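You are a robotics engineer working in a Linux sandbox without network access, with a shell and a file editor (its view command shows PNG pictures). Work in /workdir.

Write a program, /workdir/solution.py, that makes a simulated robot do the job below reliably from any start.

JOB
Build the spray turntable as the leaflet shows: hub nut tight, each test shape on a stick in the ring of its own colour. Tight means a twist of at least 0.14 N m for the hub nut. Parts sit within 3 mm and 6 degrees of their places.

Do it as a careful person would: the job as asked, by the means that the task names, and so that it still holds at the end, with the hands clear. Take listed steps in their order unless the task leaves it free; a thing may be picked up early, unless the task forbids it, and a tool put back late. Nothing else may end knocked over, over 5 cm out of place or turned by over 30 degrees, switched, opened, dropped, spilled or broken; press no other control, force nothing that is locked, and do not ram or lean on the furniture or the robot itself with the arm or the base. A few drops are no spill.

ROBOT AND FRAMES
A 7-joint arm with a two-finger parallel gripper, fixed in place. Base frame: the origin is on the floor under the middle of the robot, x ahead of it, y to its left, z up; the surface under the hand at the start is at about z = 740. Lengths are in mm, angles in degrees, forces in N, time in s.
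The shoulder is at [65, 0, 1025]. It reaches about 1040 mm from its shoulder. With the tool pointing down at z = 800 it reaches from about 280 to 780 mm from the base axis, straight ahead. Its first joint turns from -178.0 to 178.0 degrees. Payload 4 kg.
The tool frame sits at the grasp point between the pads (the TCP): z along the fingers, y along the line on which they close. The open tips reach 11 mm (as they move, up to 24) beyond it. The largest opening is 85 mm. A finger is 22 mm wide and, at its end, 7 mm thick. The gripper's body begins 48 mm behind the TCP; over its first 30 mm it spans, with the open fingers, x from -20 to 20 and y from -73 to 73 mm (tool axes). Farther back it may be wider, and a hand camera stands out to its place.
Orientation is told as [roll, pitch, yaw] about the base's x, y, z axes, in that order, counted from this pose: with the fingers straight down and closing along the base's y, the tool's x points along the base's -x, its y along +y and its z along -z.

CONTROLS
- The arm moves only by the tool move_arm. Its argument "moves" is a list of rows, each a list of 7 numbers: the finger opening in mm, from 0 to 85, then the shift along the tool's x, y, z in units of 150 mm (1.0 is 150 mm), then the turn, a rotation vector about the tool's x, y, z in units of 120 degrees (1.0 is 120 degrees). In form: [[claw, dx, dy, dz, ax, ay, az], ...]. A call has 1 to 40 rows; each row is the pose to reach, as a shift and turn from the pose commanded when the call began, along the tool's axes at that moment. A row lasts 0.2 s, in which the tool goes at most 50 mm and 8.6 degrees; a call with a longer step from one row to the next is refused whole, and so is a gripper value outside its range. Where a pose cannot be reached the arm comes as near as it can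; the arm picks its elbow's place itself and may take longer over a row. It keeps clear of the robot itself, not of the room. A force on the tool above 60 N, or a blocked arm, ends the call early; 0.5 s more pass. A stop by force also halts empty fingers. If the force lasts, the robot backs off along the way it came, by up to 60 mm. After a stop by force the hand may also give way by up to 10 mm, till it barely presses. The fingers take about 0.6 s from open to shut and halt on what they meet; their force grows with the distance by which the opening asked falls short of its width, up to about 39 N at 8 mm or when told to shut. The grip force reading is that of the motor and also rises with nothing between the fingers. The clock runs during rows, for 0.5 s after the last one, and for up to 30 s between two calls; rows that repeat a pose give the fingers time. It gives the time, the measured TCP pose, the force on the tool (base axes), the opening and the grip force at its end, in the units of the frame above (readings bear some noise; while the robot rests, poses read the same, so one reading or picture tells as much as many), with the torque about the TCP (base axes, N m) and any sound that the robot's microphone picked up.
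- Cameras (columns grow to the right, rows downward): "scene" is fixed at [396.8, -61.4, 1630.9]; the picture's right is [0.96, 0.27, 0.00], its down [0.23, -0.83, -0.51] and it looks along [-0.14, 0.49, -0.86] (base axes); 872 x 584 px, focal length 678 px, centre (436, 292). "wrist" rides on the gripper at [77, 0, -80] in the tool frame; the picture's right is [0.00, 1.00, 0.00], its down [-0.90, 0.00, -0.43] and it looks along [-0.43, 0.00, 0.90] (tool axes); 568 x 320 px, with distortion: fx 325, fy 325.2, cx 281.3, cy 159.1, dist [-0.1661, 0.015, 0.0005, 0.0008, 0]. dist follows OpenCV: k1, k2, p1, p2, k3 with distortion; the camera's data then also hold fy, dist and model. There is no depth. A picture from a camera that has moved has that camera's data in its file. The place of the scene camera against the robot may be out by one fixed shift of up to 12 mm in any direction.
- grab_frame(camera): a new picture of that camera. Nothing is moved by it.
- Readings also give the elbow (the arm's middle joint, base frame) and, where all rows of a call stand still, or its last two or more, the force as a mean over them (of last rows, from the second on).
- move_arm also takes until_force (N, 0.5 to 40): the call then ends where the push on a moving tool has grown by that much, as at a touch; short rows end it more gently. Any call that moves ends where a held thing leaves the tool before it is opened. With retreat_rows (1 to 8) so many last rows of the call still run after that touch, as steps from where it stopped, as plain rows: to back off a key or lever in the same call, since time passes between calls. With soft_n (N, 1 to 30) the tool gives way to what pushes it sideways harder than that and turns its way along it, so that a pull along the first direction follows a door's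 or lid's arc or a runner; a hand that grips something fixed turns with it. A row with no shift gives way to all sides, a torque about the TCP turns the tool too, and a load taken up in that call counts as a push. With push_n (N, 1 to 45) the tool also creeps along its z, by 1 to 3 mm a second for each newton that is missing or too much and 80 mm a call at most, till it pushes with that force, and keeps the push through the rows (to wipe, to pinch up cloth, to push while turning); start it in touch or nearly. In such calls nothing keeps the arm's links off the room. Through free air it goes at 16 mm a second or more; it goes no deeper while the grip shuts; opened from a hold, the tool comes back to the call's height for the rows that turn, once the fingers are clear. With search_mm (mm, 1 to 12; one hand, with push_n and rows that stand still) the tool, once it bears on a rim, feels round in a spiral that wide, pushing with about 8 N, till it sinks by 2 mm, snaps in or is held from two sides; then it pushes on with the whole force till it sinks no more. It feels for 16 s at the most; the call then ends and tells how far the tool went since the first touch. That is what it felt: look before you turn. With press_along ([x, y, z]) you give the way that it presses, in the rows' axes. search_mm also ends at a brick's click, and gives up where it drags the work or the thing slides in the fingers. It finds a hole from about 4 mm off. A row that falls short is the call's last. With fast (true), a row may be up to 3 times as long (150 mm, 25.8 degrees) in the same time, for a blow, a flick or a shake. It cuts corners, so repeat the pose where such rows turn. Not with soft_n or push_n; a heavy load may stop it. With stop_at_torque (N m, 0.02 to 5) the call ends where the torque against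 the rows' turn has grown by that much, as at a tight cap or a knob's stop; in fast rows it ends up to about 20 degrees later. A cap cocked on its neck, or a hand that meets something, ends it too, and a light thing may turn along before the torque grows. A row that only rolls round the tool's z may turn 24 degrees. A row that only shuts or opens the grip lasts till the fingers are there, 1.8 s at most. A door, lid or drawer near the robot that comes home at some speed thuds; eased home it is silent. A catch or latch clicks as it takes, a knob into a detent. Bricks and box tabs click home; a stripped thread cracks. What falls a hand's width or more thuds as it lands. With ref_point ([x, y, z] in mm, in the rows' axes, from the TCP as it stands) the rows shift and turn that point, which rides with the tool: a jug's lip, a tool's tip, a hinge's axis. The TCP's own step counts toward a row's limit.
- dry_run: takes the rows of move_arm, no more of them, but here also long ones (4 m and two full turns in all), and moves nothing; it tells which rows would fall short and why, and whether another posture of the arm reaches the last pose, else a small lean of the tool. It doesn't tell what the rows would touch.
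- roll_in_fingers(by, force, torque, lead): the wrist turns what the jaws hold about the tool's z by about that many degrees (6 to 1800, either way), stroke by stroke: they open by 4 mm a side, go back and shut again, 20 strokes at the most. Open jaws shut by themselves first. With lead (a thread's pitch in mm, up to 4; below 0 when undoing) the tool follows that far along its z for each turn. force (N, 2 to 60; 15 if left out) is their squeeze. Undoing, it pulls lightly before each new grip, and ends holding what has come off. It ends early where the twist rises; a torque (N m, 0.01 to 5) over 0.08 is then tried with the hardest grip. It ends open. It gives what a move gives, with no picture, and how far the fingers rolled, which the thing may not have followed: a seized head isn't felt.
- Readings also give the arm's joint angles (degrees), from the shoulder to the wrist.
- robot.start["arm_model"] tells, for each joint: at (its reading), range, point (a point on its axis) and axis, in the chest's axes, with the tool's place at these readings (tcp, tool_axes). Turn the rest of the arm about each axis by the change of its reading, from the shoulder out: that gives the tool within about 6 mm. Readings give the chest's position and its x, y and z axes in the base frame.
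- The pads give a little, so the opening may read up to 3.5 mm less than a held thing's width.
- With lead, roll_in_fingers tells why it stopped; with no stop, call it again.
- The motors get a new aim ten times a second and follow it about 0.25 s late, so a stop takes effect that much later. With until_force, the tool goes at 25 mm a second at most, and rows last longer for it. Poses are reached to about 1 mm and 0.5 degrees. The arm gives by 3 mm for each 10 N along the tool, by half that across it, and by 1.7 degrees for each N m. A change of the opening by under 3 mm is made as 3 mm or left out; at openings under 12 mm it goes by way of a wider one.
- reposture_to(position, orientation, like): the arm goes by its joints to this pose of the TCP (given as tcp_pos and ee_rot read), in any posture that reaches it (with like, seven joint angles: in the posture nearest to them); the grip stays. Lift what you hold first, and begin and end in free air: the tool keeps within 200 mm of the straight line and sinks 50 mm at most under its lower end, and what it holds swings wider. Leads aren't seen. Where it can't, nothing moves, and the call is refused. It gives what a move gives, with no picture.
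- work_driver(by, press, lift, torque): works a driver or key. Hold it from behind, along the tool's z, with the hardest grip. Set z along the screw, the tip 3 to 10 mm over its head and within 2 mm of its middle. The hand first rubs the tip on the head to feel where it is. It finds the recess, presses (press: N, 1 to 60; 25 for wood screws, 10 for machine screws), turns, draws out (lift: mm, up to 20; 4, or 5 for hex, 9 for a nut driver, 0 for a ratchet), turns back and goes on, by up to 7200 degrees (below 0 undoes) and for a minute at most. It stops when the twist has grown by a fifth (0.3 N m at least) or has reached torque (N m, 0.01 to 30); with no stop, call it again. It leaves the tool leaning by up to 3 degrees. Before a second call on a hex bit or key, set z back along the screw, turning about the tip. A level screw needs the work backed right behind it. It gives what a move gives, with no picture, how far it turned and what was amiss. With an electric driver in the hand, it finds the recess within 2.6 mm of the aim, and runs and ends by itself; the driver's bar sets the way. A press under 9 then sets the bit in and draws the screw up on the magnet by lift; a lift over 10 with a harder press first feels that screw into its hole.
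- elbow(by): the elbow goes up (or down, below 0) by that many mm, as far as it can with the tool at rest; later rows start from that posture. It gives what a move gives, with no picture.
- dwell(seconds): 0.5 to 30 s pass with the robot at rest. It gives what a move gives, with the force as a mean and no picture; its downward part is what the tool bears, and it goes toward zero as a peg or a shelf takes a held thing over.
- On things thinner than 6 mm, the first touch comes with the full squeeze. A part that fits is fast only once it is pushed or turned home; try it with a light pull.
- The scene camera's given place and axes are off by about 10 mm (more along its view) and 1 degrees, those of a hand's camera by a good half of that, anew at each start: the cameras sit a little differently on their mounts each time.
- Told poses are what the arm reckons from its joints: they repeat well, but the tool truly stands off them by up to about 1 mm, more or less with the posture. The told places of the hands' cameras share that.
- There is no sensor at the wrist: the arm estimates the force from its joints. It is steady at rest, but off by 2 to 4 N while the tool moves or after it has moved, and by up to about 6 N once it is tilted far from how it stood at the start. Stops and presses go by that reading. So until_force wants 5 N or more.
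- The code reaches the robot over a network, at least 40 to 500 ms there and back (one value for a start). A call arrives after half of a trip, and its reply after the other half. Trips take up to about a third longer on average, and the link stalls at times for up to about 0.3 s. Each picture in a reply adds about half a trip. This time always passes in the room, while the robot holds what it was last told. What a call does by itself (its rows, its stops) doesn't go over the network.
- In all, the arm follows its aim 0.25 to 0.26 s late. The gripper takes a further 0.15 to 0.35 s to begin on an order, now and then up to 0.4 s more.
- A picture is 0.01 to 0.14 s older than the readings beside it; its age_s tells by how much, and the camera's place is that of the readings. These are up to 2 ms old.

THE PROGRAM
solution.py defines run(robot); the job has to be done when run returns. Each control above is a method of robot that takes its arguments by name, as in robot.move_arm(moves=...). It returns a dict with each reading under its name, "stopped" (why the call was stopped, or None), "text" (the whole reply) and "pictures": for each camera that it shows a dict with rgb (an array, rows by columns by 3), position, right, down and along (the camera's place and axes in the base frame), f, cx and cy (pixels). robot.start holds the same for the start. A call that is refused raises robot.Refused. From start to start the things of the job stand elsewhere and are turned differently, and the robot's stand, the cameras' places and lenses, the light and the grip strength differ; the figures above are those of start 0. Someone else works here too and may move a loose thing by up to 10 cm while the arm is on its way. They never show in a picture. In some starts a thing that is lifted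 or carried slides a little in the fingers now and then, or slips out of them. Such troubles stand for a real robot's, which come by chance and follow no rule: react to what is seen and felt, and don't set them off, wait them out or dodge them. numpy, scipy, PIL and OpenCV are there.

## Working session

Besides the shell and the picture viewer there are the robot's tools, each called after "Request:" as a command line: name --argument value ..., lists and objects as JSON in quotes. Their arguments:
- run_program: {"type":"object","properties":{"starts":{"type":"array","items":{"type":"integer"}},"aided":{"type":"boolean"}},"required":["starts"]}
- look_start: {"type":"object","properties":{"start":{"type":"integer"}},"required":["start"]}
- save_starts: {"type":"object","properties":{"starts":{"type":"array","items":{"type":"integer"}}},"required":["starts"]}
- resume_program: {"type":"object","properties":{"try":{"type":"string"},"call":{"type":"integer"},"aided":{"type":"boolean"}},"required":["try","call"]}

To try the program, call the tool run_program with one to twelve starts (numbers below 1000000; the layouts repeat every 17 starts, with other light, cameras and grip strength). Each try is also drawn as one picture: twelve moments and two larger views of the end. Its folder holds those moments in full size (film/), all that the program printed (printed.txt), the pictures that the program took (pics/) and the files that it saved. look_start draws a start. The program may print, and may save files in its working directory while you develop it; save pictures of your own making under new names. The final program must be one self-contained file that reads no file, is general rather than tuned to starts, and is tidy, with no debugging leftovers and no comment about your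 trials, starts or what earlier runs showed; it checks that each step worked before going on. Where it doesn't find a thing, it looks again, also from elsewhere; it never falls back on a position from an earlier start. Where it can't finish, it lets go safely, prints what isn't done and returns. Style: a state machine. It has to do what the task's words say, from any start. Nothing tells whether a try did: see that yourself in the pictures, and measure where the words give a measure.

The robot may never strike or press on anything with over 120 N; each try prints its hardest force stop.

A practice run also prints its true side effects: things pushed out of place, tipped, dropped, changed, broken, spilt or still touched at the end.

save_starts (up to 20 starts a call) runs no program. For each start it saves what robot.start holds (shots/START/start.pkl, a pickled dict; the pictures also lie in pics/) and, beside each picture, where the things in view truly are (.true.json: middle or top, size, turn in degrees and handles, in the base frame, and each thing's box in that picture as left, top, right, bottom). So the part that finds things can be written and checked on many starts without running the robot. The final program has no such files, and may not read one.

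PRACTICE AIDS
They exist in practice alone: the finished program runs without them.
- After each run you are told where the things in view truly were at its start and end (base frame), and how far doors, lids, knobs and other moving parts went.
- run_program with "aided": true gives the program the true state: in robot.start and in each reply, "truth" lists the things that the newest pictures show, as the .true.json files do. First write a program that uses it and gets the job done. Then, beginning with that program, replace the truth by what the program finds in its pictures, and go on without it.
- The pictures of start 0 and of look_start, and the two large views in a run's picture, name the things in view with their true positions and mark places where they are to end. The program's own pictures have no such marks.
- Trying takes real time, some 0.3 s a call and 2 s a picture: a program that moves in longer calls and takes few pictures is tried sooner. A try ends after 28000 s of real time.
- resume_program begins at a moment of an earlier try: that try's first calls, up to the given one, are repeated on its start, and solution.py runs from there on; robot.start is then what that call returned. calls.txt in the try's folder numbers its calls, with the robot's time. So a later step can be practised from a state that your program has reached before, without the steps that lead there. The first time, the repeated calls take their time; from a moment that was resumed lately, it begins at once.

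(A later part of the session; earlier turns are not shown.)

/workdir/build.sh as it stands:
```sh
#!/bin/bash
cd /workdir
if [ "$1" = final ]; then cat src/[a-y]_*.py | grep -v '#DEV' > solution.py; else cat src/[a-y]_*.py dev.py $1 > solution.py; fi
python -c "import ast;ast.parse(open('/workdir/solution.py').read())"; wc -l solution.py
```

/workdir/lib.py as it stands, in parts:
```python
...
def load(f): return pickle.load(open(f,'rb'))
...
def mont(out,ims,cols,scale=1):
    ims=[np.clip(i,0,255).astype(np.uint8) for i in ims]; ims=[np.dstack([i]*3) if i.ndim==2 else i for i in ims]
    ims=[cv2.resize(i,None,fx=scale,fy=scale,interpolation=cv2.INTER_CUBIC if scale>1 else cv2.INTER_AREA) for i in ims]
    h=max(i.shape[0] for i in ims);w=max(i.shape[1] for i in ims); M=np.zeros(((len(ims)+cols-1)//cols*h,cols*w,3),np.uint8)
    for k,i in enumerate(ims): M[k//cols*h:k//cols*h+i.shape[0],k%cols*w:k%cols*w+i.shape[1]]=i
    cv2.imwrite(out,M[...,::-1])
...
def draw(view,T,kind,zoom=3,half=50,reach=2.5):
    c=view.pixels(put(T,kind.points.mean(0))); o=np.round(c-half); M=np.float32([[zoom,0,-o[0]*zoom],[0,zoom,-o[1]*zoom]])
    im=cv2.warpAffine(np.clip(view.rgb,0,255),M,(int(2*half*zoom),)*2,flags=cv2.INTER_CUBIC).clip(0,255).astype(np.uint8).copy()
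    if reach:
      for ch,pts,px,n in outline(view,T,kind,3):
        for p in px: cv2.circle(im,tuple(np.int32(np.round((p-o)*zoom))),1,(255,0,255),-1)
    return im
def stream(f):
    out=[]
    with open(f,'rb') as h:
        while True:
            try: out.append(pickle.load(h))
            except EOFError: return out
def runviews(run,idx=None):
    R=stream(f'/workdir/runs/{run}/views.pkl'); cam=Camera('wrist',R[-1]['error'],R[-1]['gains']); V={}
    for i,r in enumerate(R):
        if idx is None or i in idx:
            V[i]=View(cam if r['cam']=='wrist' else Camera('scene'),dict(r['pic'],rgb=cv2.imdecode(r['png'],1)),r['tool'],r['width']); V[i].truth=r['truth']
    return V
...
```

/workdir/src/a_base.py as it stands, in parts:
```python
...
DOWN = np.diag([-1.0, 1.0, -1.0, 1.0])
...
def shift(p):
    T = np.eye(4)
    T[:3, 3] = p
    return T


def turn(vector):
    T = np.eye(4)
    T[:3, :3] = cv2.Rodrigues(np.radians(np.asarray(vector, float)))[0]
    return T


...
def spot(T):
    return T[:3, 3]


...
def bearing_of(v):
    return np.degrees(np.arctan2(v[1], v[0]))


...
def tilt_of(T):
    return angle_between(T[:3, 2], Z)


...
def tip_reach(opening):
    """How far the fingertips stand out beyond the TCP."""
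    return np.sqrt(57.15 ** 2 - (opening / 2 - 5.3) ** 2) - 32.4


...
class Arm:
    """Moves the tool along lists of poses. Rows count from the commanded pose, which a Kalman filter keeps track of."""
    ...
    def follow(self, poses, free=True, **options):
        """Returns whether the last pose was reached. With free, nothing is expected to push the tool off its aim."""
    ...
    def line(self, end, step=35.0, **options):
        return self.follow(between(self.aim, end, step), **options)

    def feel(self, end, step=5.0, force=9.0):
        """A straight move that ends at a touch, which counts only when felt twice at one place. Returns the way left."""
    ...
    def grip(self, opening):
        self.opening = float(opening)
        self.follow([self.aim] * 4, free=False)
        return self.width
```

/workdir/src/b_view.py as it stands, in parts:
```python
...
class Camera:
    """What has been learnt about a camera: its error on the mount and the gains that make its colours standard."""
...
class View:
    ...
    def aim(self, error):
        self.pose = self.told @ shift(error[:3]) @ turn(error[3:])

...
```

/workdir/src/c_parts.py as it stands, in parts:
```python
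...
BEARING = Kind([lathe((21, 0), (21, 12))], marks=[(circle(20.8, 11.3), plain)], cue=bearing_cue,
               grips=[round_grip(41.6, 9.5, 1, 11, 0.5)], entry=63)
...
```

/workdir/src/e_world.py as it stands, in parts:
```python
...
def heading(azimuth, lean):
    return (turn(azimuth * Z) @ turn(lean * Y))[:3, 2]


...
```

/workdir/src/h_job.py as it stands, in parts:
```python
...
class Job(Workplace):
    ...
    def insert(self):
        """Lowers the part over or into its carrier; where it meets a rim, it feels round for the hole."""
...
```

```bash
cd /workdir; cat runs/020_start0/printed.txt; cut -c1-200 runs/020_start0/log.txt | grep -v -E '^\[[0-9]+\] (CHOOSE|PLAN_STEP|CARRY|RELEASE|EXAMINE)' | head -230
```

```text
Not done: yellow shape
[0] ORIENT   (view 0)
[0] SURVEY   (view 1)
  stock cam [ 1.6 -4.  -0.1 -0.4  0.5 -0.1] foot [217.8 501.  745.9] leaflet [116.1 250.9  -5.9] missing []
  measure thrust bearing [ 72.1 580.4 752.2] tilt 0.7 yaw -0.2 0.85 0.94 0.87 err [0.1 0.4 0.2] tilt 0 yaw 160.0
  plan seat w 41.6 lean 1 > 0 hold [-0.  0. -0.]
[102] PICK thrust bearing  (view 18)
  measure thrust bearing [ 72.1 580.4 752.1] tilt 0.3 yaw -0.2 0.90 0.91 0.84 0.94 err [0.1 0.4 0.1] tilt 0 yaw 160.0
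  width 38.8
  hand [-0.2 -0.2 -0.7] [-0.  -0.4  0. ] ag 0.99 w 38.8 err [-0.3  1.5  0.1] tilt 0 yaw 158.0
  hand [-0.  -0.2 -0.9] [-0.1 -0.2  0. ] ag 0.99 w 38.8 err [0.9 1.3 0. ] tilt 0 yaw 143.0
[120] INSERT thrust bearing  (view 21)
  insert [0. 0. 0.] left 0.0 [1.1, -0.4, 2.1] [-0.   0.2  0.6]
[136] INSPECT thrust bearing  (view 21)
  measure foot [218.1 501.1 750.9] tilt 0.0 yaw 0.0 0.98 0.96 0.94 err [  0.1   0.1 -35.1] tilt 0 yaw -45.0
  measure thrust bearing [218.2 501.  768. ] tilt 5.2 yaw -15.4 0.89 0.87 0.85 err [ 0.2  1.  -0. ] tilt 5 yaw 142.0
  seat thrust bearing True [ 0.1 -0.1 -1. ] [  0.4  -5.2 -15.3]
  measure platter [ 19.6 799.3 764.4] tilt 0.2 yaw -156.6 0.99 0.99 0.99 err [-0.4  0.3  0.4] tilt 0 yaw -157.0
  plan seat w 39.5 lean 15 > 15 hold [-0.5 -0.   1.9]
[168] PICK platter  (view 27)
  measure platter [ 19.6 799.4 764.4] tilt 0.2 yaw -156.6 1.00 0.99 0.99 0.97 err [-0.4  0.4  0.4] tilt 0 yaw -157.0
  width 38.4
  hand [ 0.1 -0.2 -0.3] [-0.2  0.1 -0.2] ag 0.92 w 38.4 err [0.3 0.3 0.4] tilt 0 yaw -156.0
  hand [-0.1 -0.2 -0.3] [-0.1  0.2 -0.8] ag 0.93 w 38.4 err [0.3 0.8 0.2] tilt 0 yaw -179.0
[186] INSERT platter  (view 30)
  insert [0. 0. 0.] left 0.0 [0.3, -0.9, -0.3] [-0.   0.3  0.9]
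[201] INSPECT platter  (view 30)
  measure platter [217.9 501.1 792.9] tilt 2.1 yaw -179.0 0.99 0.99 0.99 err [-0.1  0.1 -0.1] tilt 2 yaw -179.0
  seat platter True [-0.2 -0.1 -0. ] [   3.3    0.3 -179. ]
  measure washer [-38.9 576.9 755.5] tilt 1.7 yaw 0.1 0.92 0.96 0.94 err [0.1 0.9 0.5] tilt 0 yaw -45.0
  plan seat w 31 lean 5 > 5 hold [0. 0. 0.]
[234] PICK washer  (view 36)
  measure washer [-38.9 576.9 755.6] tilt 1.7 yaw 0.2 0.92 0.93 0.95 0.92 err [0.1 0.9 0.6] tilt 0 yaw -45.0
  width 31.9
  hand [-1.3 -0.3  1.4] [ 0.3 -1.9 -0. ] ag 0.91 w 31.9 err [ 0.  -0.  -0.4] tilt 1 yaw -45.0
  hand [ 0.9 -0.3 -0.5] [ 0.2 -3.2 -0. ] ag 0.86 w 31.9 err [ 0.4 -0.1  0. ] tilt 3 yaw -15.0
[253] INSERT washer  (view 39)
  insert [0. 0. 0.] left 0.0 [0.5, -1.1, 0.7] [-0.1 -0.2 -0.3]
[265] INSPECT washer  (view 39)
  measure platter [218.  500.9 793.3] tilt 2.1 yaw -179.0 0.98 0.98 1.00 err [-0.  -0.1  0.3] tilt 2 yaw -179.0
  measure washer [217.4 501.5 814.4] tilt 3.6 yaw 29.9 0.91 0.94 0.93 err [0.4 0.5 0.4] tilt 5 yaw -15.0
  seat washer True [-0.7  0.4  0.4] [-3.3 -1.5 29.8]
  measure hub nut [117.3 655.2 754.8] tilt 1.7 yaw -0.3 0.96 0.95 0.94 err [0.3 0.2 0.8] tilt 0 yaw -51.0
  plan seat w 31.7 lean 2 > 0 hold [ 0.  0. -0.]
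[298] PICK hub nut  (view 45)
  measure hub nut [117.3 655.2 754.8] tilt 1.6 yaw -0.2 0.96 0.95 0.95 0.95 err [0.3 0.2 0.8] tilt 0 yaw -51.0
  width 31.9
  hand [ 0.  -0.3  0.1] [ 0.1 -1.4  0. ] ag 0.97 w 31.9 err [-0.1  0.3  0.8] tilt 0 yaw -51.0
  hand [-0.1 -0.3  0.1] [ 0.1 -0.8  0. ] ag 0.80 w 31.9 err [-0.1  0.3  0.4] tilt 2 yaw -65.0
[314] INSERT hub nut  (view 48)
  insert [0. 0. 0.] left 0.0 [-0.4, -2.2, 5.3] [-0.1  0.1  1.6]
[317] TIGHTEN hub nut  (view 48)
  roll None 920.0 sunk 2.6
  roll None 720.0 sunk 4.1
  roll the twist at the wrist rose to the torque asked for 502.0 sunk 4.3
  roll the twist at the wrist rose to the torque asked for 1.0 sunk 4.0
[511] INSPECT hub nut  (view 48)
  measure platter [218.  501.2 793.1] tilt 2.2 yaw 179.9 0.99 0.99 0.99 err [-0.   0.2  0.1] tilt 2 yaw 180.0
  measure hub nut [218.  501.2 824.1] tilt 0.4 yaw 1.2 0.96 0.93 0.88 err [0.  0.2 0.1] tilt 0 yaw -65.0
  seat hub nut True [-0.1  0.  -0.3] [0.3 0.3 1.2]
  measure stick for the green ring [407.1 425.1 785.2] tilt 0.6 yaw -43.7 0.88 0.75 0.70 err [0.1 0.1 0.2] tilt 0 yaw -45.0
  plan seat w 12 lean 1 > 0 hold [ 0. -0.  0.]
[541] PICK stick for the green ring  (view 54)
  measure stick for the green ring [407.1 425.1 785.2] tilt 0.4 yaw -43.6 0.88 0.74 0.72 0.77 err [0.1 0.1 0.2] tilt 0 yaw -45.0
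  width 12.2
  hand [ 4.2 -0.1 -4.9] [-0.2 -3.8 -0. ] ag 0.95 w 12.2 err [-0.1  0.4 -0.8] tilt 1 yaw -45.0
  hand [ 3.6 -0.1 -5. ] [-0.1 -6.3 -0. ] ag 0.79 w 12.2 err [-0.1  0.1 -0.3] tilt 0 yaw -17.0
[559] INSERT stick for the green ring  (view 57)
  insert [0. 0. 0.] left 0.0 [-0.8, -2.8, 4.1] [0.3 0.7 2.3]
[563] TURN_PLATTER stick for the green ring  (view 57)
[577] INSPECT stick for the green ring  (view 57)
  measure platter [217.9 501.3 793.1] tilt 2.1 yaw -44.9 0.99 0.99 0.98 err [-0.1  0.3  0.1] tilt 2 yaw -45.0
  measure stick for the green ring [279.3 501.4 819.2] tilt 2.0 yaw -15.5 0.94 0.82 0.91 err [ 0.3  0.4 -0.8] tilt 2 yaw -18.0
  seat stick for the green ring True [0.2 0.  2.2] [ 0.   0.2 29.4]
  measure stick for the blue ring [445.7 386.4 785. ] tilt 1.1 yaw -46.1 0.68 0.82 0.73 err [-0.3  0.4  0. ] tilt 0 yaw -45.0
  plan seat w 12 lean 1 > 0 hold [ 0.  0. -0.]
[609] PICK stick for the blue ring  (view 63)
  measure stick for the blue ring [445.9 386.2 785.2] tilt 0.3 yaw -45.4 0.67 0.82 0.73 0.69 err [-0.1  0.2  0.2] tilt 0 yaw -45.0
  width 12.2
  hand [ 4.  -0.1 -4.8] [-0.2 -5.3 -0. ] ag 0.98 w 12.2 err [ 0.1  0.1 -0.8] tilt 0 yaw -45.0
  hand [-2.5 -0.3  1.6] [-0.6 -3.3 -0. ] ag 0.95 w 12.2 err [-0.4  0.1 -0.1] tilt 0 yaw -15.0
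[629] INSERT stick for the blue ring  (view 66)
  insert [0. 0. 0.] left 0.0 [1.1, -2.3, 3.8] [-0.1 -0.1  1.8]
[633] TURN_PLATTER stick for the blue ring  (view 66)
[640] INSPECT stick for the blue ring  (view 66)
  measure platter [218.1 501.1 793.5] tilt 2.2 yaw -45.0 0.99 0.98 0.98 err [0.1 0.1 0.5] tilt 2 yaw -45.0
  measure stick for the blue ring [217.  563.3 817.4] tilt 2.3 yaw -13.4 0.87 0.92 0.86 err [0.  0.3 0.4] tilt 2 yaw -15.0
  seat stick for the blue ring True [-0.2  0.2  2.3] [ 0.1 -0.1 31.6]
  measure stick for the red ring [484.9 347.5 785.4] tilt 0.5 yaw -46.9 0.71 0.95 0.67 err [-0.1  0.5  0.4] tilt 0 yaw -45.0
  plan seat w 12 lean 0 > 0 hold [ 0. -0.  0.]
[673] PICK stick for the red ring  (view 72)
  measure stick for the red ring [484.9 347.4 785.5] tilt 0.4 yaw -46.7 0.69 0.94 0.69 0.75 err [-0.1  0.4  0.5] tilt 0 yaw -45.0
  width 12.2
  hand [ 4.  -0.1 -4.5] [-0.2 -4.  -0. ] ag 0.98 w 12.2 err [ 0.8  0.5 -0.5] tilt 0 yaw -45.0
  hand [ 4.1 -0.1 -4.8] [-0.1 -4.9 -0. ] ag 0.98 w 12.2 err [-0.1  0.7  0.3] tilt 0 yaw -13.0
[692] INSERT stick for the red ring  (view 75)
  insert [0. 0. 0.] left 0.0 [-0.1, -2.4, 5.7] [-0.1  0.5  2.4]
[696] TURN_PLATTER stick for the red ring  (view 75)
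[704] INSPECT stick for the red ring  (view 75)
  measure platter [217.9 501.2 793.3] tilt 2.2 yaw -45.1 0.99 0.99 0.98 err [-0.1  0.2  0.3] tilt 2 yaw -45.0
  measure stick for the red ring [155.  501.  814.6] tilt 2.2 yaw -17.0 0.83 0.89 0.91 err [ 0.   0.  -0.4] tilt 2 yaw -14.0
  seat stick for the red ring True [-0.1 -0.3  2. ] [ 0.2  0.1 28.1]
  measure stick for the yellow ring [524.  308.3 784.7] tilt 0.3 yaw -44.7 0.76 0.91 0.88 err [-0.   0.3 -0.3] tilt 0 yaw -45.0
  plan seat w 12 lean 0 > 0 hold [ 0. -0.  0.]
[740] PICK stick for the yellow ring  (view 81)
  measure stick for the yellow ring [523.9 308.4 784.8] tilt 0.3 yaw -44.1 0.76 0.91 0.88 0.69 err [-0.1  0.4 -0.2] tilt 0 yaw -45.0
  width 11.8
  hand [ 3.6 -0.1 -4.8] [-0.2 -4.  -0. ] ag 0.96 w 11.8 err [ 0.8  0.6 -1.2] tilt 1 yaw -45.0
  hand [ 3.5 -0.1 -4.8] [-0.1 -4.4 -0. ] ag 0.96 w 11.8 err [ 0.5  0.5 -1.2] tilt 0 yaw -1.0
[760] INSERT stick for the yellow ring  (view 84)
  insert [0. 0. 0.] left 0.0 [0.3, -0.3, 3.7] [ 0.2 -0.4  1.6]
[764] TURN_PLATTER stick for the yellow ring  (view 84)
[772] INSPECT stick for the yellow ring  (view 84)
  measure platter [218.  501.4 792.9] tilt 2.2 yaw -44.6 0.98 0.97 0.96 err [-0.   0.4 -0.1] tilt 2 yaw -45.0
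  measure stick for the yellow ring [217.5 438.9 816.7] tilt 2.4 yaw 2.2 0.83 0.93 0.92 err [ 0.5  0.9 -0.3] tilt 2 yaw -1.0
  seat stick for the yellow ring True [-0.1 -0.4  2.3] [-0.1 -0.2 46.8]
  measure stick for the green ring [279.4 501.7 819.3] tilt 2.0 yaw -15.5 0.95 0.84 0.94 err [ 0.4  0.7 -0.7] tilt 2 yaw -17.0
  measure green shape [437.8 175.1 762.9] tilt 1.8 yaw -138.8 0.63 0.89 0.94 err [-0.2  0.1 -0.1] tilt 0 yaw -139.0
  plan stage [ 44.6 469.2 746. ] tilt 0 w 68 lean 2 > 0 hold [ 0. -0. -0.]
[827] PICK green shape  (view 93)
  measure green shape [438.  175.  762.6] tilt 0.7 yaw -139.2 0.60 0.86 0.94 0.89 err [ 0.   0.  -0.4] tilt 0 yaw -139.0
  width 68.0
  hand [ 0.2 -0.1 -0. ] [ 0.2  1.3 -0.2] ag 0.94 w 68.0 err [ 0.1  0.1 -0.4] tilt 0 yaw -139.0
  hand [ 0.3 -0.2 -0.3] [ 0.3  1.  -0.2] ag 0.98 w 68.0 err [-0.5  0.2 -0.8] tilt 1 yaw 0.0
[853] SET_DOWN green shape  (view 96)
  measure stick for the green ring [279.4 501.8 819.4] tilt 2.2 yaw -15.5 0.94 0.86 0.94 err [ 0.4  0.8 -0.6] tilt 2 yaw -17.0
  measure green shape [ 44.6 469.7 762.9] tilt 1.4 yaw 0.3 0.79 0.91 0.94 err [-0.4  0.7 -0.1] tilt 0 yaw 1.0
  plan seat w 34 lean 1 > 0 hold [-0.  0.  0.]
[894] PICK green shape  (view 102)
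  measure green shape [ 44.8 469.7 762.8] tilt 1.2 yaw 0.1 0.74 0.93 0.94 0.73 err [-0.2  0.7 -0.2] tilt 0 yaw 1.0
  width 33.8
  hand [-1.2 -0.2  2. ] [ 0.  -2.8 -0.3] ag 0.88 w 33.8 err [-0.2  0.6 -0.2] tilt 0 yaw 0.0
  hand [-0.  -0.1  0.6] [-0.   0.5 -0.1] ag 0.60 w 33.8 err [-0.3  0.6 -0.6] tilt 1 yaw 91.0
[921] INSERT green shape  (view 105)
  insert [0. 0. 0.] left 0.0 [-0.1, -2.0, 3.2] [0.4 0.1 1.5]
[933] INSPECT green shape  (view 105)
  measure platter [218.1 501.5 793.4] tilt 2.1 yaw -44.7 0.98 0.98 0.99 err [0.1 0.5 0.4] tilt 2 yaw -45.0
  measure green shape [278.2 501.6 864. ] tilt 1.3 yaw 91.2 0.68 0.87 0.95 err [0.2 0.6 0. ] tilt 2 yaw 91.0
  seat green shape True [ 0.7 -0.1  2.3] [ 1.  -0.5  0.9]
  measure stick for the blue ring [216.9 563.4 817.1] tilt 1.9 yaw -13.4 0.92 0.90 0.94 err [-0.1  0.4  0.1] tilt 2 yaw -15.0
  measure blue shape [453.4 468.  762.9] tilt 1.2 yaw -67.2 0.90 0.88 0.95 err [ 0.4  1.  -0.1] tilt 0 yaw -67.0
  plan seat w 34 lean 1 > 0 hold [ 0. -0.  0.]
[982] PICK blue shape  (view 114)
  measure blue shape [453.4 467.7 762.9] tilt 0.8 yaw -67.3 0.91 0.84 0.94 0.78 err [ 0.4  0.7 -0.1] tilt 0 yaw -67.0
  width 33.8
  hand [-0.5 -0.   1.2] [-0.1 -1.  -0.5] ag 0.93 w 33.8 err [ 0.3 -0.3 -0.1] tilt 0 yaw -66.0
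  hand [-0.2 -0.2  0.5] [-0.1 -0.5 -0.7] ag 0.92 w 33.8 err [-0.3  0.4 -0.1] tilt 1 yaw -179.0
[1002] INSERT blue shape  (view 117)
  insert [0. 0. 0.] left 0.0 [-0.3, -0.7, 3.6] [0.6 0.7 1.5]
[1014] INSPECT blue shape  (view 117)
  measure platter [218.2 501.4 793.4] tilt 2.1 yaw -44.8 0.98 0.98 0.99 err [0.2 0.4 0.4] tilt 2 yaw -45.0
  measure blue shape [216.  563.7 861.8] tilt 1.2 yaw -179.5 0.63 0.82 0.85 err [ 0.   0.7 -0.2] tilt 1 yaw -179.0
  seat blue shape True [0.5 0.3 2.4] [-1.3 -2.   0.3]
  measure green shape [278.5 501.6 864. ] tilt 0.8 yaw 91.1 0.67 0.92 0.96 err [0.5 0.6 0. ] tilt 2 yaw 91.0
  seat green shape True [ 0.7 -0.1  2.3] [ 1.5 -0.6  0.9]
  measure stick for the red ring [155.4 501.2 814.7] tilt 2.3 yaw -17.0 0.90 0.88 0.85 err [ 0.4  0.2 -0.3] tilt 2 yaw -13.0
  measure red shape [521.5 214.6 762.9] tilt 0.5 yaw -14.3 0.94 0.93 0.97 err [ 0.5  0.6 -0.1] tilt 0 yaw -15.0
  plan seat w 34 lean 1 > 0 hold [-0.  0.  0.]
[1060] PICK red shape  (view 126)
  measure red shape [521.5 214.6 762.8] tilt 0.4 yaw -14.3 0.95 0.90 0.97 0.92 err [ 0.5  0.6 -0.2] tilt 0 yaw -15.0
  width 33.8
  hand [-0.1 -0.1  0.1] [-0.  -0.2  0.1] ag 0.97 w 33.8 err [ 0.5  0.7 -0.2] tilt 0 yaw -14.0
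  hand [-0.3 -0.2  0.4] [ 0.  -0.3  0.1] ag 0.90 w 33.8 err [ 0.3  0.5 -0.7] tilt 0 yaw -90.0
[1083] INSERT red shape  (view 129)
  insert [0. 0. 0.] left 0.0 [0.4, -2.0, 4.8] [-0.1  0.5  1.8]
[1094] INSPECT red shape  (view 129)
  measure platter [218.  501.2 793.3] tilt 2.1 yaw -44.8 0.96 0.98 0.97 err [-0.   0.2  0.3] tilt 2 yaw -45.0
  measure red shape [153.5 501.2 859.5] tilt 3.3 yaw -89.9 0.92 0.83 0.95 err [-0.5  0.2 -0.5] tilt 2 yaw -90.0
  seat red shape True [-0.   0.5  2.5] [ 1.2 -0.2 -0.1]
  measure green shape [277.9 501.4 864.1] tilt 1.3 yaw 90.8 0.77 0.93 0.67 err [-0.1  0.4  0.1] tilt 2 yaw 91.0
  seat green shape True [0.5 0.1 2.6] [0.9 0.3 0.6]
  measure blue shape [215.2 563.5 861.7] tilt 2.3 yaw -179.0 0.80 0.78 0.95 err [ 0.2  0.5 -0.3] tilt 2 yaw -179.0
  seat blue shape True [0.  0.5 2.3] [ 1.7 -0.4  0.7]
  measure stick for the yellow ring [217.3 438.8 816.6] tilt 2.5 yaw 2.2 0.91 0.89 0.83 err [ 0.3  0.8 -0.4] tilt 2 yaw -2.0
  measure yellow shape [410.5 225.3 762.9] tilt 0.5 yaw 49.9 0.93 0.97 0.96 err [ 0.5  0.3 -0.1] tilt 0 yaw 50.0
  plan seat w 34 lean 1 > 0 hold [-0.  0.  0.]
[1146] PICK yellow shape  (view 138)
  measure yellow shape [410.4 225.2 763. ] tilt 0.4 yaw 49.9 0.91 0.96 0.96 0.92 err [ 0.4  0.2 -0. ] tilt 0 yaw 50.0
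  width 33.8
  hand [ 0.2 -0.2  0.2] [ 0.  -0.1  0.1] ag 0.95 w 33.8 err [ 0.5  0.2 -0. ] tilt 0 yaw 50.0
  hand [ 0.1 -0.3  0.4] [ 0.1 -0.5 -0. ] ag 0.83 w 33.8 err [-0.1  0.3  0.2] tilt 0 yaw 0.0
[1166] INSERT yellow shape  (view 141)
  insert [0. 0. 0.] left 0.0 [0.5, -1.6, 7.6] [0.2 0.9 2.2]
[1178] INSPECT yellow shape  (view 141)
  measure platter [218.2 501.2 793. ] tilt 2.3 yaw -44.8 0.97 0.94 0.99 err [ 0.2  0.2 -0. ] tilt 2 yaw -45.0
  measure yellow shape [206.1 441.7 861.1] tilt 13.7 yaw 1.2 0.97 0.77 0.97 err [ 0.1  0.7 -0.9] tilt 14 yaw 1.0
  seat yellow shape False [-9.6  2.6  2.2] [ -2.5 -11.2   0.8]
  measure green shape [278.4 501.1 863.8] tilt 1.9 yaw 91.4 0.66 0.93 0.96 err [ 0.4  0.1 -0.2] tilt 2 yaw 91.0
  seat green shape True [ 0.9 -0.2  2.3] [ 0.6 -0.7  1.1]
  measure blue shape [215.8 563.4 861.4] tilt 2.4 yaw -179.5 0.63 0.81 0.87 err [ 0.8  0.4 -0.6] tilt 2 yaw -179.0
  seat blue shape True [0.5 0.3 2.3] [-1.5 -0.5  0.3]
  measure red shape [153.8 501.  859.1] tilt 2.9 yaw -89.7 0.96 0.86 0.81 err [-0.2  0.  -0.9] tilt 2 yaw -90.0
  seat red shape True [0.2 0.2 2.6] [0.5 0.5 0. ]
  measure yellow shape [205.9 441.9 861.3] tilt 13.9 yaw 1.5 0.80 0.92 0.93 err [-0.1  0.9 -0.7] tilt 14 yaw 1.0
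  plan seat w 34 lean 5 > 10 hold [ 0. -0.  0.]
[1207] PICK yellow shape  (view 147)
  measure yellow shape [205.9 441.9 861.2] tilt 13.9 yaw 1.4 0.79 0.92 0.93 0.89 err [-0.1  0.9 -0.8] tilt 14 yaw 1.0
  width 33.8
  hand [ 0.2 -0.2 -0.2] [-0.   0.4 -0.2] ag 0.83 w 33.8 err [-0.1  0.1  0.2] tilt 14 yaw 1.0
[1219] STRAIGHTEN yellow shape  (view 149)
[1229] INSPECT yellow shape  (view 149)
  measure platter [218.2 501.3 793.1] tilt 2.3 yaw -44.8 0.96 0.94 0.98 err [0.2 0.3 0.1] tilt 2 yaw -45.0
  measure yellow shape [203.9 438.3 860.7] tilt 13.9 yaw 0.1 0.77 0.83 0.88 err [ 0.9  0.3 -0.3] tilt 16 yaw 1.0
  seat yellow shape False [-11.9  -0.8   1.8] [ -1.4 -11.6  -0.2]
  measure green shape [278.2 501.3 864. ] tilt 1.8 yaw 91.5 0.65 0.95 0.96 err [0.2 0.3 0. ] tilt 2 yaw 91.0
  seat green shape True [0.7 0.  2.5] [ 0.7 -0.8  1.3]
  measure blue shape [215.6 563.4 861.6] tilt 3.1 yaw -179.5 0.57 0.81 0.87 err [ 0.6  0.4 -0.4] tilt 2 yaw -179.0
  seat blue shape True [0.3 0.3 2.3] [-2.5 -0.6  0.3]
  measure red shape [153.5 501.  859.2] tilt 3.3 yaw -89.7 0.94 0.86 0.81 err [ 0.5  0.  -0.8] tilt 2 yaw -90.0
  seat red shape True [-0.1  0.2  2.6] [0.9 0.6 0.1]
  measure yellow shape [203.1 438.5 860.9] tilt 16.2 yaw 1.0 0.85 0.87 0.92 err [ 0.1  0.5 -0.1] tilt 16 yaw 1.0
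  plan seat w 34 lean 1 > 15 hold [-0. -0.  0.]
[1258] PICK yellow shape  (view 155)
  measure yellow shape [203.1 438.5 860.9] tilt 16.1 yaw 0.8 0.84 0.89 0.91 0.88 err [ 0.1  0.5 -0.1] tilt 16 yaw 1.0
  width 33.8
  hand [-0.1 -0.2 -0. ] [-0.1 -0.1 -0.1] ag 0.89 w 33.8 err [ 0.1  0.6 -0.1] tilt 16 yaw 1.0
[1270] STRAIGHTEN yellow shape  (view 157)
[1281] INSPECT yellow shape  (view 157)
  measure platter [218.  501.4 793.5] tilt 2.2 yaw -44.7 0.98 0.93 0.98 err [0.  0.4 0.5] tilt 2 yaw -45.0
  measure yellow shape [203.  439.5 861.1] tilt 15.8 yaw 0.4 0.94 0.83 0.96 err [-0.   0.5  0.1] tilt 16 yaw 1.0
  seat yellow shape False [-13.    0.4   1.8] [  0.7 -13.6   0.2]
  measure green shape [278.  501.4 864.2] tilt 1.9 yaw 91.7 0.65 0.93 0.96 err [-0.   0.4  0.2] tilt 2 yaw 91.0
  seat green shape True [ 0.4 -0.1  2.4] [ 0.5 -0.8  1.3]
  measure blue shape [215.4 563.4 861.8] tilt 2.6 yaw -179.3 0.61 0.79 0.86 err [ 0.4  0.4 -0.2] tilt 2 yaw -179.0
  seat blue shape True [0.2 0.3 2.1] [-1.9 -0.6  0.3]
  measure red shape [153.4 501.  859.4] tilt 3.4 yaw -89.7 0.95 0.84 0.81 err [ 0.4  0.  -0.6] tilt 2 yaw -89.0
  seat red shape True [-0.2  0.2  2.3] [ 1.1  0.8 -0.1]
  measure yellow shape [202.7 439.3 860.7] tilt 16.7 yaw 1.0 0.85 0.89 0.87 err [-0.3  0.3 -0.3] tilt 16 yaw 1.0
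  plan seat w 34 lean 2 > 15 hold [-0. -0.  0.]
[1310] PICK yellow shape  (view 163)
  measure yellow shape [202.6 439.4 860.8] tilt 16.5 yaw 0.8 0.84 0.89 0.87 0.89 err [-0.4  0.4 -0.2] tilt 16 yaw 1.0
```

View /workdir/runs/020_start0/film.png

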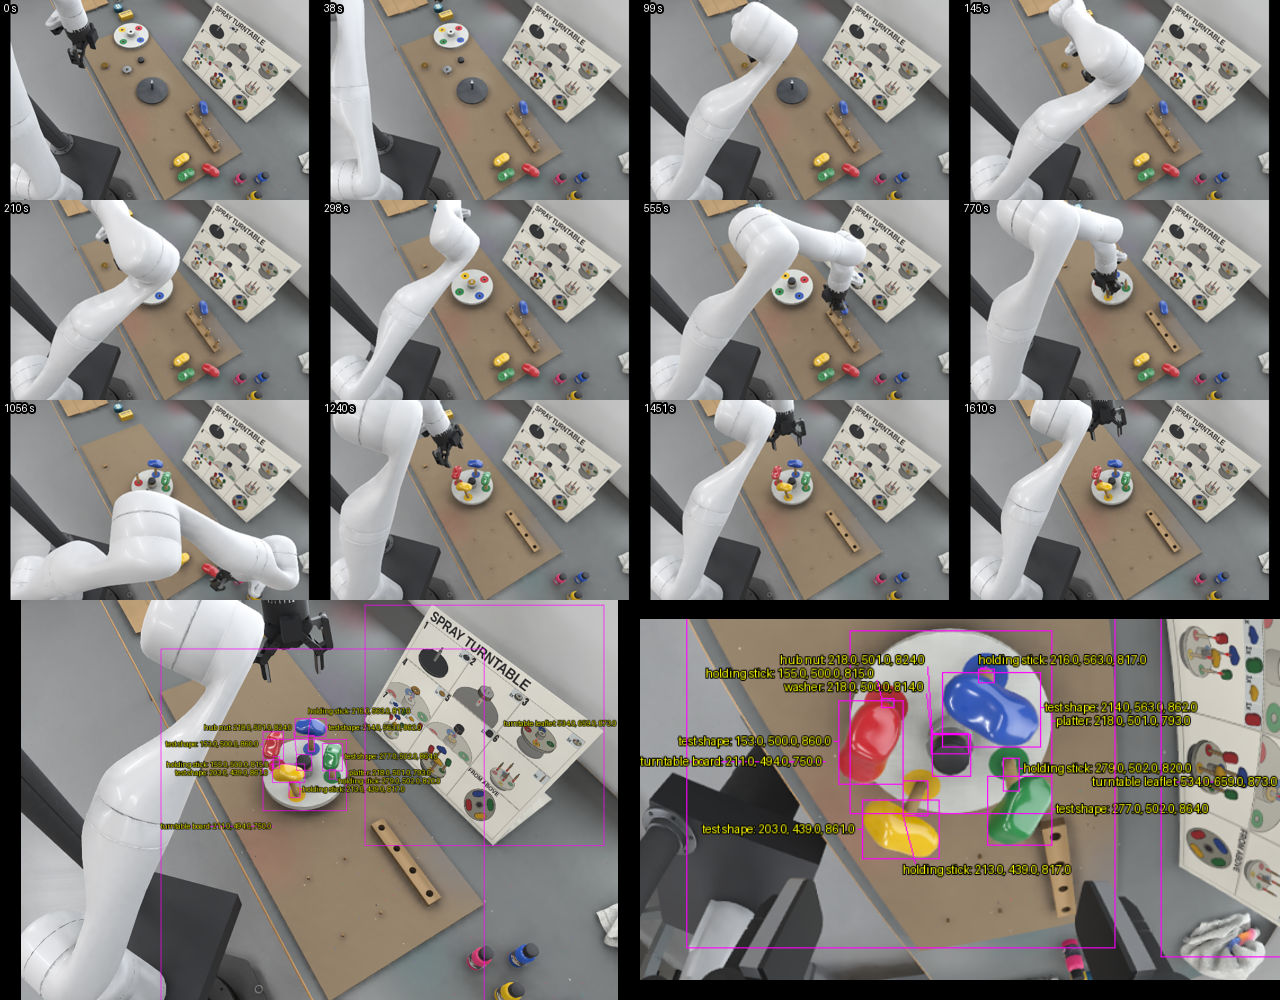

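```bash
cd /workdir && cat > /tmp/z.py <<'E'
import sys; sys.path.insert(0,'/workdir')
from lib import *
V=runviews('020_start0',[4,5,21,22,23,30,39,40]); ims=[]
for i,v in V.items():
    ims.append(draw(v,shift((218,501,770 if i<30 else 808)),BEARING,4,50,0))
mont('v/a.png',ims,4)
E
python /tmp/z.py; grep -n -E 'bearing|platter' runs/020_start3/log.txt | grep measure | head -8; grep -E 'yellow shape' runs/020_start3/log.txt | grep -E 'measure|seat' | head; sed -n 1,5p runs/020_start0/calls.txt; awk '$0 ~ /t ?=? ?1[12][0-9]\./' runs/020_start0/calls.txt | head -20
```

```text
6:  measure thrust bearing [177.9 498.3 751.9] tilt 1.1 yaw 0.4 0.81 0.96 0.92 err [ 0.9 -0.7 -0.1] tilt 0 yaw -136.0
10:  measure thrust bearing [177.9 498.3 752. ] tilt 1.3 yaw 0.5 0.82 0.95 0.92 0.97 err [ 0.9 -0.7 -0. ] tilt 0 yaw -136.0
20:  measure thrust bearing [324.2 535.8 768.1] tilt 4.6 yaw -15.6 0.96 0.84 0.87 err [ 0.2 -0.2  0.1] tilt 5 yaw -150.0
24:  measure platter [224.9 690.1 764.3] tilt 0.1 yaw -137.1 0.99 0.99 0.97 err [-0.1  0.1  0.3] tilt 0 yaw -137.0
28:  measure platter [224.9 690.1 764.3] tilt 0.1 yaw -137.1 0.99 0.99 0.97 0.97 err [-0.1  0.1  0.3] tilt 0 yaw -137.0
37:  measure platter [324.3 535.8 793.1] tilt 2.7 yaw -149.9 0.99 0.99 0.98 err [ 0.3 -0.2  0.1] tilt 3 yaw -150.0
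54:  measure platter [324.2 535.7 793.1] tilt 2.7 yaw -149.9 0.99 0.99 0.98 err [ 0.2 -0.3  0.1] tilt 3 yaw -150.0
88:  measure platter [324.2 535.8 793.1] tilt 2.6 yaw -150.0 0.99 0.99 0.98 err [ 0.2 -0.2  0.1] tilt 3 yaw -150.0
  measure yellow shape [589.9 195.4 757.2] tilt 0.4 yaw -15.7 0.96 0.97 0.98 err [-0.1  0.4  0.2] tilt 0 yaw -16.0
  measure yellow shape [589.8 195.4 757.1] tilt 0.5 yaw -15.8 0.95 0.97 0.98 0.96 err [-0.2  0.4  0.1] tilt 0 yaw -16.0
  measure yellow shape [319.9 473.7 862. ] tilt 6.4 yaw 0.9 0.96 0.95 0.74 err [-0.1 -0.3 -0. ] tilt 6 yaw 1.0
  seat yellow shape False [-3.2  0.1  3. ] [ 1.5 -4.  -0.2]
  measure yellow shape [319.8 473.9 861.7] tilt 6.2 yaw 0.8 0.77 0.90 0.96 err [-0.2 -0.1 -0.3] tilt 6 yaw 1.0
  measure yellow shape [319.7 473.9 861.7] tilt 6.1 yaw 0.9 0.76 0.91 0.96 0.79 err [-0.3 -0.1 -0.3] tilt 6 yaw 1.0
  measure yellow shape [318.2 473.2 862. ] tilt 9.3 yaw 1.5 0.96 0.96 0.76 err [ 0.2  0.2 -0. ] tilt 9 yaw 2.0
  seat yellow shape False [-5.1 -0.3  2.9] [ 0.8 -7.1  0.2]
  measure yellow shape [318.  473.2 861.7] tilt 9.2 yaw 1.9 0.85 0.94 0.65 err [ 0.   0.2 -0.3] tilt 9 yaw 2.0
  measure yellow shape [317.9 473.2 861.6] tilt 9.4 yaw 1.8 0.84 0.94 0.64 0.85 err [-0.1  0.2 -0.4] tilt 9 yaw 2.0
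1 0.2 s grab_frame
2 6.5 s move_arm
3 6.8 s grab_frame
4 10.6 s move_arm
5 10.9 s grab_frame
```

View /workdir/v/a.png

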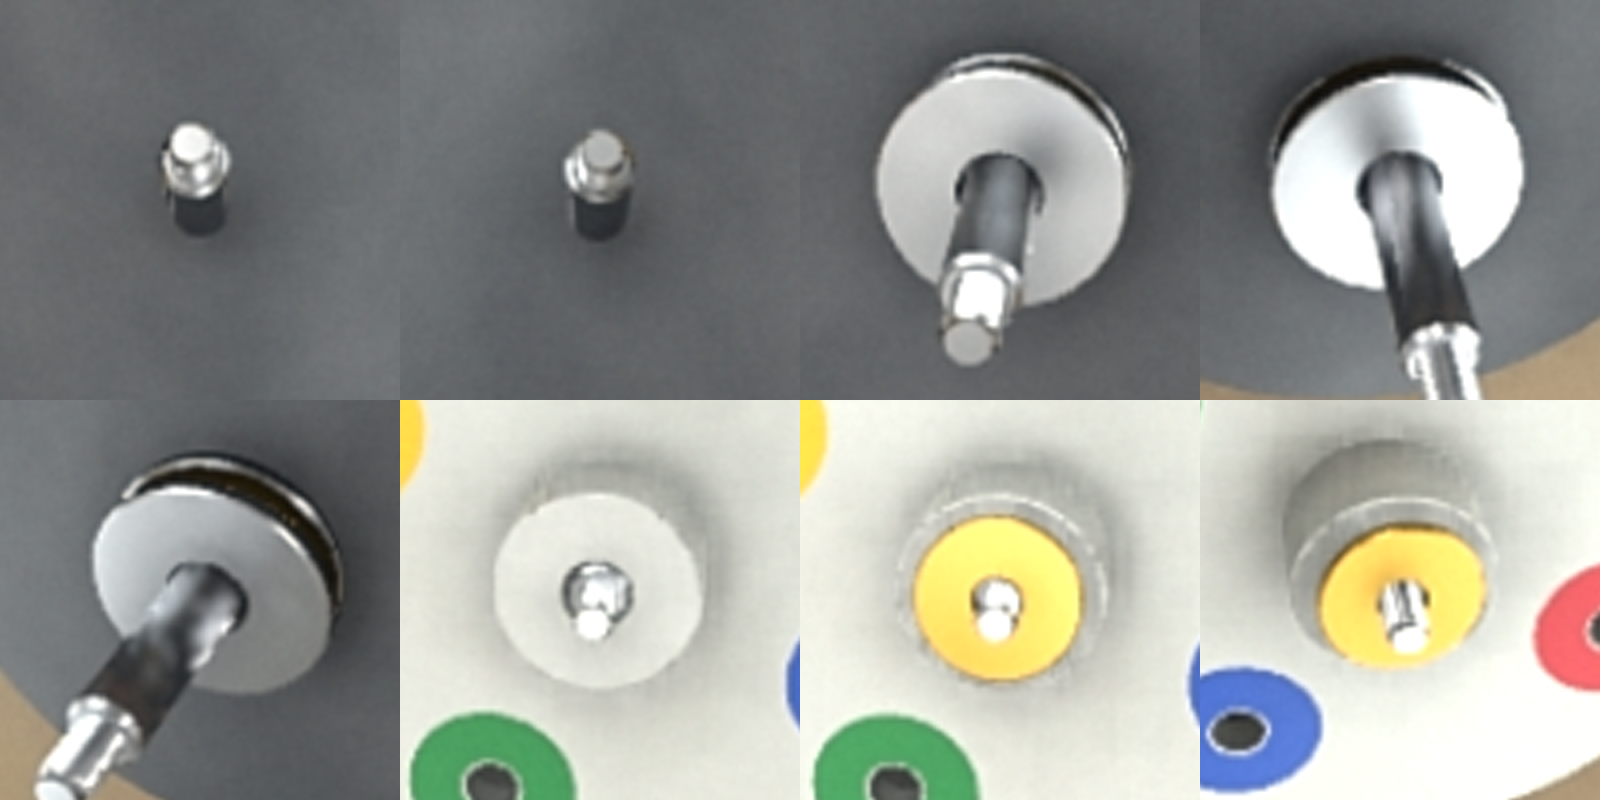

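```bash
cd /workdir && cat > /tmp/z.py <<'E'
import sys; sys.path.insert(0,'/workdir')
from lib import *
for run in sys.argv[1:]:
    F=stream(f'runs/{run}/fits.pkl'); print(run); n=0
    for what,name,ii,T in F:
        if what=='measure' and name in('thrust bearing','platter','washer','hub nut','foot') and (T[2,3]>757 or name=='foot') and n<9:
            n+=1; print('  ',name,spot(T),'tilt %.1f toward %.0f, yaw %.0f'%(tilt_of(T),bearing_of(T[:2,2]),bearing_of(T[:2,0])))
E
python /tmp/z.py 018_start0 019_start0 019_start9 020_start0 020_start3; grep -n -E '^[0-9]+ 1[12][0-9]\.' runs/020_start0/calls.txt; python -c "
import json;print([t for t in json.load(open('shots/0/pics/000_scene.true.json'))['things'] if t['name'] in ('turntable foot','thrust bearing','platter','holding stick','washer','hub nut')][:9]); print(json.load(open('shots/0/pics/000_scene.true.json')).keys())"
```

```text
018_start0
   foot [218.12 501.19 745.86] tilt 0.0 toward 0, yaw 0
   thrust bearing [218.73 501.   762.03] tilt 5.0 toward 176, yaw -15
   thrust bearing [218.62 500.63 762.01] tilt 5.3 toward 164, yaw -15
   thrust bearing [218.6  500.55 762.07] tilt 5.3 toward 161, yaw -16
   foot [217.9  500.99 745.86] tilt 0.0 toward 0, yaw 0
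   thrust bearing [218.53 501.24 761.9 ] tilt 5.0 toward -179, yaw -15
   platter [218.6  501.05 775.33] tilt 2.2 toward -178, yaw -179
019_start0
   foot [217.93 501.14 745.89] tilt 0.0 toward 0, yaw 0
   thrust bearing [218.5 501.1 762.1] tilt 4.9 toward -180, yaw -0
   platter [218.76 500.56 775.08] tilt 2.2 toward 158, yaw -179
019_start9
   foot [288.57 500.06 746.03] tilt 0.0 toward 0, yaw 0
   thrust bearing [289.2  499.98 762.3 ] tilt 5.2 toward 173, yaw -1
   platter [289.56 499.97 774.96] tilt 2.6 toward 166, yaw 120
020_start0
   foot [218.11 501.14 745.94] tilt 0.0 toward 0, yaw 0
   thrust bearing [218.74 501.   761.99] tilt 5.2 toward 176, yaw -15
   platter [218.57 501.14 774.91] tilt 2.1 toward -175, yaw -179
   platter [218.6  500.95 775.35] tilt 2.1 toward -177, yaw -179
   washer [217.47 501.43 812.89] tilt 3.6 toward 129, yaw 30
   platter [218.67 501.24 775.13] tilt 2.2 toward -179, yaw 180
   hub nut [217.97 501.19 815.6 ] tilt 0.4 toward -46, yaw 1
   platter [218.59 501.27 775.1 ] tilt 2.1 toward -180, yaw -45
   platter [218.74 501.09 775.55] tilt 2.2 toward 179, yaw -45
020_start3
   foot [324.07 535.67 745.77] tilt 0.0 toward 0, yaw 0
   thrust bearing [324.68 535.76 762.12] tilt 4.6 toward 180, yaw -16
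   platter [325.07 535.6  775.12] tilt 2.7 toward 165, yaw -150
   platter [325.02 535.52 775.09] tilt 2.7 toward 165, yaw -150
   washer [324.31 536.3  812.73] tilt 4.4 toward 60, yaw 14
   platter [325.02 535.6  775.1 ] tilt 2.6 toward 166, yaw -150
   hub nut [323.77 535.95 815.64] tilt 2.0 toward -22, yaw 1
   platter [324.49 535.32 775.48] tilt 1.6 toward 148, yaw -45
   platter [324.52 535.49 775.52] tilt 1.9 toward 140, yaw -45
41:41 112.7 s move_arm
42:42 114.9 s move_arm
43:43 115.2 s grab_frame
44:44 116.9 s move_arm
45:45 120.4 s move_arm
46:46 120.7 s grab_frame
47:47 122.0 s move_arm
48:48 128.2 s move_arm
[{'name': 'thrust bearing', 'centre': [72.0, 580.0, 752.0], 'size': [42.0, 42.0, 12.0], 'yaw': 160.0, 'tilt': 0, 'foot_top_z': [746.0, 758.0], 'box': [327, 192, 354, 217]}, {'name': 'platter', 'centre': [20.0, 799.0, 764.0], 'size': [180.0, 180.0, 36.0], 'yaw': -157.0, 'tilt': 0, 'foot_top_z': [746.0, 782.0], 'box': [302, 67, 403, 145]}, {'name': 'washer', 'centre': [-39.0, 576.0, 755.0], 'size': [32.0, 32.0, 3.0], 'yaw': -45.0, 'tilt': 0, 'foot_top_z': [754.0, 757.0], 'box': [265, 182, 285, 198]}, {'name': 'holding stick', 'centre': [407.0, 425.0, 785.0], 'size': [12.0, 12.0, 79.0], 'yaw': -45.0, 'tilt': 0, 'foot_top_z': [746.0, 825.0], 'box': [522, 308, 535, 337]}, {'name': 'holding stick', 'centre': [446.0, 386.0, 785.0], 'size': [12.0, 12.0, 79.0], 'yaw': -45.0, 'tilt': 0, 'foot_top_z': [746.0, 825.0], 'box': [544, 340, 559, 367]}, {'name': 'holding stick', 'centre': [485.0, 347.0, 785.0], 'size': [12.0, 12.0, 79.0], 'yaw': -45.0, 'tilt': 0, 'foot_top_z': [746.0, 825.0], 'box': [567, 373, 584, 400]}, {'name': 'holding stick', 'centre': [524.0, 308.0, 785.0], 'size': [12.0, 12.0, 79.0], 'yaw': -45.0, 'tilt': 0, 'foot_top_z': [746.0, 825.0], 'box': [591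, 408, 610, 434]}, {'name': 'hub nut', 'centre': [117.0, 655.0, 754.0], 'size': [32.0, 32.0, 17.0], 'yaw': -51.0, 'tilt': 0, 'foot_top_z': [746.0, 763.0], 'box': [371, 166, 391, 185]}, {'name': 'turntable foot', 'centre': [218.0, 501.0, 786.0], 'size': [140.0, 140.0, 80.0], 'yaw': -45.0, 'tilt': 0, 'foot_top_z': [746.0, 826.0], 'box': [368, 225, 460, 304]}]
dict_keys(['time_s', 'things'])
```

```bash
cd /workdir && sed -n 47,56p runs/020_start0/calls.txt; cat > /tmp/e1.py <<'E'

def run(robot):
    arm=Arm(robot); cam=Camera('wrist',np.array([1.6,-4,-0.1,-0.4,0.5,-0.1])); F=np.array([218.0,501.0,746.0])
    def tr(tag,camera='scene'):
        r=robot.grab_frame(camera=camera)
        print(tag,[(t['name'],t['centre'],t['tilt'],t['yaw'],t.get('foot_top_z')) for t in r['truth'] if 'bearing' in t['name']],spot(arm.tool),arm.reply['wrist_force'])
    arm.opening=arm.width
    arm.line(shift(60*Z)@arm.aim); tr('start','wrist'); arm.grip(0)
    for az in (0,90,180,0):
        R=turn((-90 if az%180 else -180)*Z)@DOWN
        p=F+28*heading(az,90)
        arm.line(shift(p+135*Z)@R); arm.line(shift(p+(28+tip_reach(0)+6)*Z)@R)
        left=arm.feel(shift(p+(28+tip_reach(0)-6)*Z)@R,1.5,9); print(az,'tip z %.1f'%(arm.tool[2,3]-tip_reach(0)))
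        tr('pressed')
        arm.line(shift(8*Z)@arm.aim,1); arm.line(shift(p+135*Z)@R); tr('after','wrist')
E
./build.sh /tmp/e1.py
```

```text
47 122.0 s move_arm
48 128.2 s move_arm
49 130.4 s move_arm
50 132.7 s move_arm
51 134.3 s move_arm
52 135.7 s move_arm
53 138.1 s move_arm
54 140.0 s move_arm
55 140.3 s grab_frame
56 145.0 s move_arm
1410 solution.py
```

Request:
resume_program --try "020_start0" --call 52 --aided true

```text
start 0: the program ran to its end; ended at 194 s after 34 calls; force stops 0; side effects: none; picture: runs/021_start0/film.png
truly, at the start (base frame, mm): thrust bearing middle [72.0, 580.0, 752.0], turned 160.0 degrees; platter middle [20.0, 799.0, 764.0], turned -157.0 degrees; washer middle [-39.0, 576.0, 755.0], turned -45.0 degrees; holding stick middle [407.0, 425.0, 785.0], turned -45.0 degrees; test shape middle [521.0, 214.0, 763.0], turned -15.0 degrees; holding stick middle [446.0, 386.0, 785.0], turned -45.0 degrees; test shape middle [410.0, 225.0, 763.0], turned 50.0 degrees; holding stick middle [485.0, 347.0, 785.0], turned -45.0 degrees; test shape middle [438.0, 175.0, 763.0], turned -139.0 degrees; holding stick middle [524.0, 308.0, 785.0], turned -45.0 degrees; test shape middle [453.0, 467.0, 763.0], turned -67.0 degrees; hub nut middle [117.0, 655.0, 754.0], turned -51.0 degrees; turntable foot middle [218.0, 501.0, 786.0], turned -45.0 degrees; turntable board middle [211.0, 494.0, 750.0], turned -45.0 degrees
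truly, at the end (base frame, mm): thrust bearing middle [218.0, 501.0, 768.0], turned 142.0 degrees; platter middle [20.0, 799.0, 764.0], turned -157.0 degrees; washer middle [-39.0, 576.0, 755.0], turned -45.0 degrees; holding stick middle [407.0, 425.0, 785.0], turned -45.0 degrees; test shape middle [521.0, 214.0, 763.0], turned -15.0 degrees; holding stick middle [446.0, 386.0, 785.0], turned -45.0 degrees; test shape middle [410.0, 225.0, 763.0], turned 50.0 degrees; holding stick middle [485.0, 347.0, 785.0], turned -45.0 degrees; test shape middle [438.0, 175.0, 763.0], turned -139.0 degrees; holding stick middle [524.0, 308.0, 785.0], turned -45.0 degrees; test shape middle [453.0, 467.0, 763.0], turned -67.0 degrees; hub nut middle [117.0, 655.0, 754.0], turned -51.0 degrees; turntable foot middle [218.0, 501.0, 786.0], turned -45.0 degrees; turntable board middle [211.0, 494.0, 750.0], turned -45.0 degrees; turntable leaflet middle [534.0, 659.0, 873.0], turned -38.0 degrees
start [('thrust bearing', [218.0, 500.0, 768.0], 5, 142.0, [760.0, 776.0])] [218.1 501.2 893.3] [-0.1, -1.7, -1.0]
0 tip z 775.3
pressed [('thrust bearing', [218.0, 500.0, 768.0], 5, 142.0, [760.0, 776.0])] [246.1 501.2 799.8] [0.1, 0.1, 0.7]
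after [('thrust bearing', [218.0, 500.0, 768.0], 5, 142.0, [760.0, 776.0])] [246.  500.8 881.1] [0.0, -0.8, -2.2]
90 tip z 773.5
pressed [('thrust bearing', [218.0, 501.0, 768.0], 5, 142.0, [760.0, 776.0])] [218.3 529.3 798. ] [0.2, -0.7, -0.6]
after [('thrust bearing', [218.0, 501.0, 768.0], 5, 142.0, [760.0, 776.0])] [218.1 529.6 880.8] [0.0, -2.6, -0.4]
180 tip z 771.9
pressed [('thrust bearing', [218.0, 501.0, 768.0], 5, 142.0, [760.0, 776.0])] [190.7 501.7 796.4] [-1.2, -2.7, 8.1]
after [('thrust bearing', [218.0, 501.0, 768.0], 5, 142.0, [760.0, 776.0])] [190.  501.5 881.1] [0.2, -0.9, -1.4]
0 tip z 775.3
pressed [('thrust bearing', [218.0, 501.0, 768.0], 5, 142.0, [760.0, 776.0])] [246.4 501.5 799.8] [0.4, -1.9, 1.1]
after [('thrust bearing', [218.0, 501.0, 768.0], 5, 142.0, [760.0, 776.0])] [246.2 500.9 881.3] [1.0, -1.2, -1.8]
```

```bash
cd /workdir && cat > /tmp/e1.py <<'E'

def run(robot):
    arm=Arm(robot); F=np.array([218.0,501.0,746.0])
    def tr(tag,camera='scene'):
        r=robot.grab_frame(camera=camera)
        print(tag,[(t['centre'],t['tilt'],t['yaw'],t.get('foot_top_z')) for t in r['truth'] if 'bearing' in t['name']],'tip %.1f'%(arm.tool[2,3]-tip_reach(0)),arm.reply['wrist_force'],arm.reply['torque'])
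    arm.opening=arm.width
    arm.line(shift(60*Z)@arm.aim); arm.grip(0)
    for az in (0,90):
        R=turn((-90 if az%180 else -180)*Z)@DOWN
        p=F+28*heading(az,90)
        arm.line(shift(p+135*Z)@R); arm.line(shift(p+(28+tip_reach(0)+4)*Z)@R)
        for k in range(6):
            arm.follow([shift(-2.5*Z)@arm.aim]*3,free=False); print(az,'aim %.1f tip %.1f'%(arm.aim[2,3]-tip_reach(0),arm.tool[2,3]-tip_reach(0)),arm.reply['wrist_force'])
        tr('pressed')
        arm.line(shift(20*Z)@arm.aim,1); arm.line(shift(p+135*Z)@R); tr('after','wrist')
E
./build.sh /tmp/e1.py
```

```text
1411 solution.py
```

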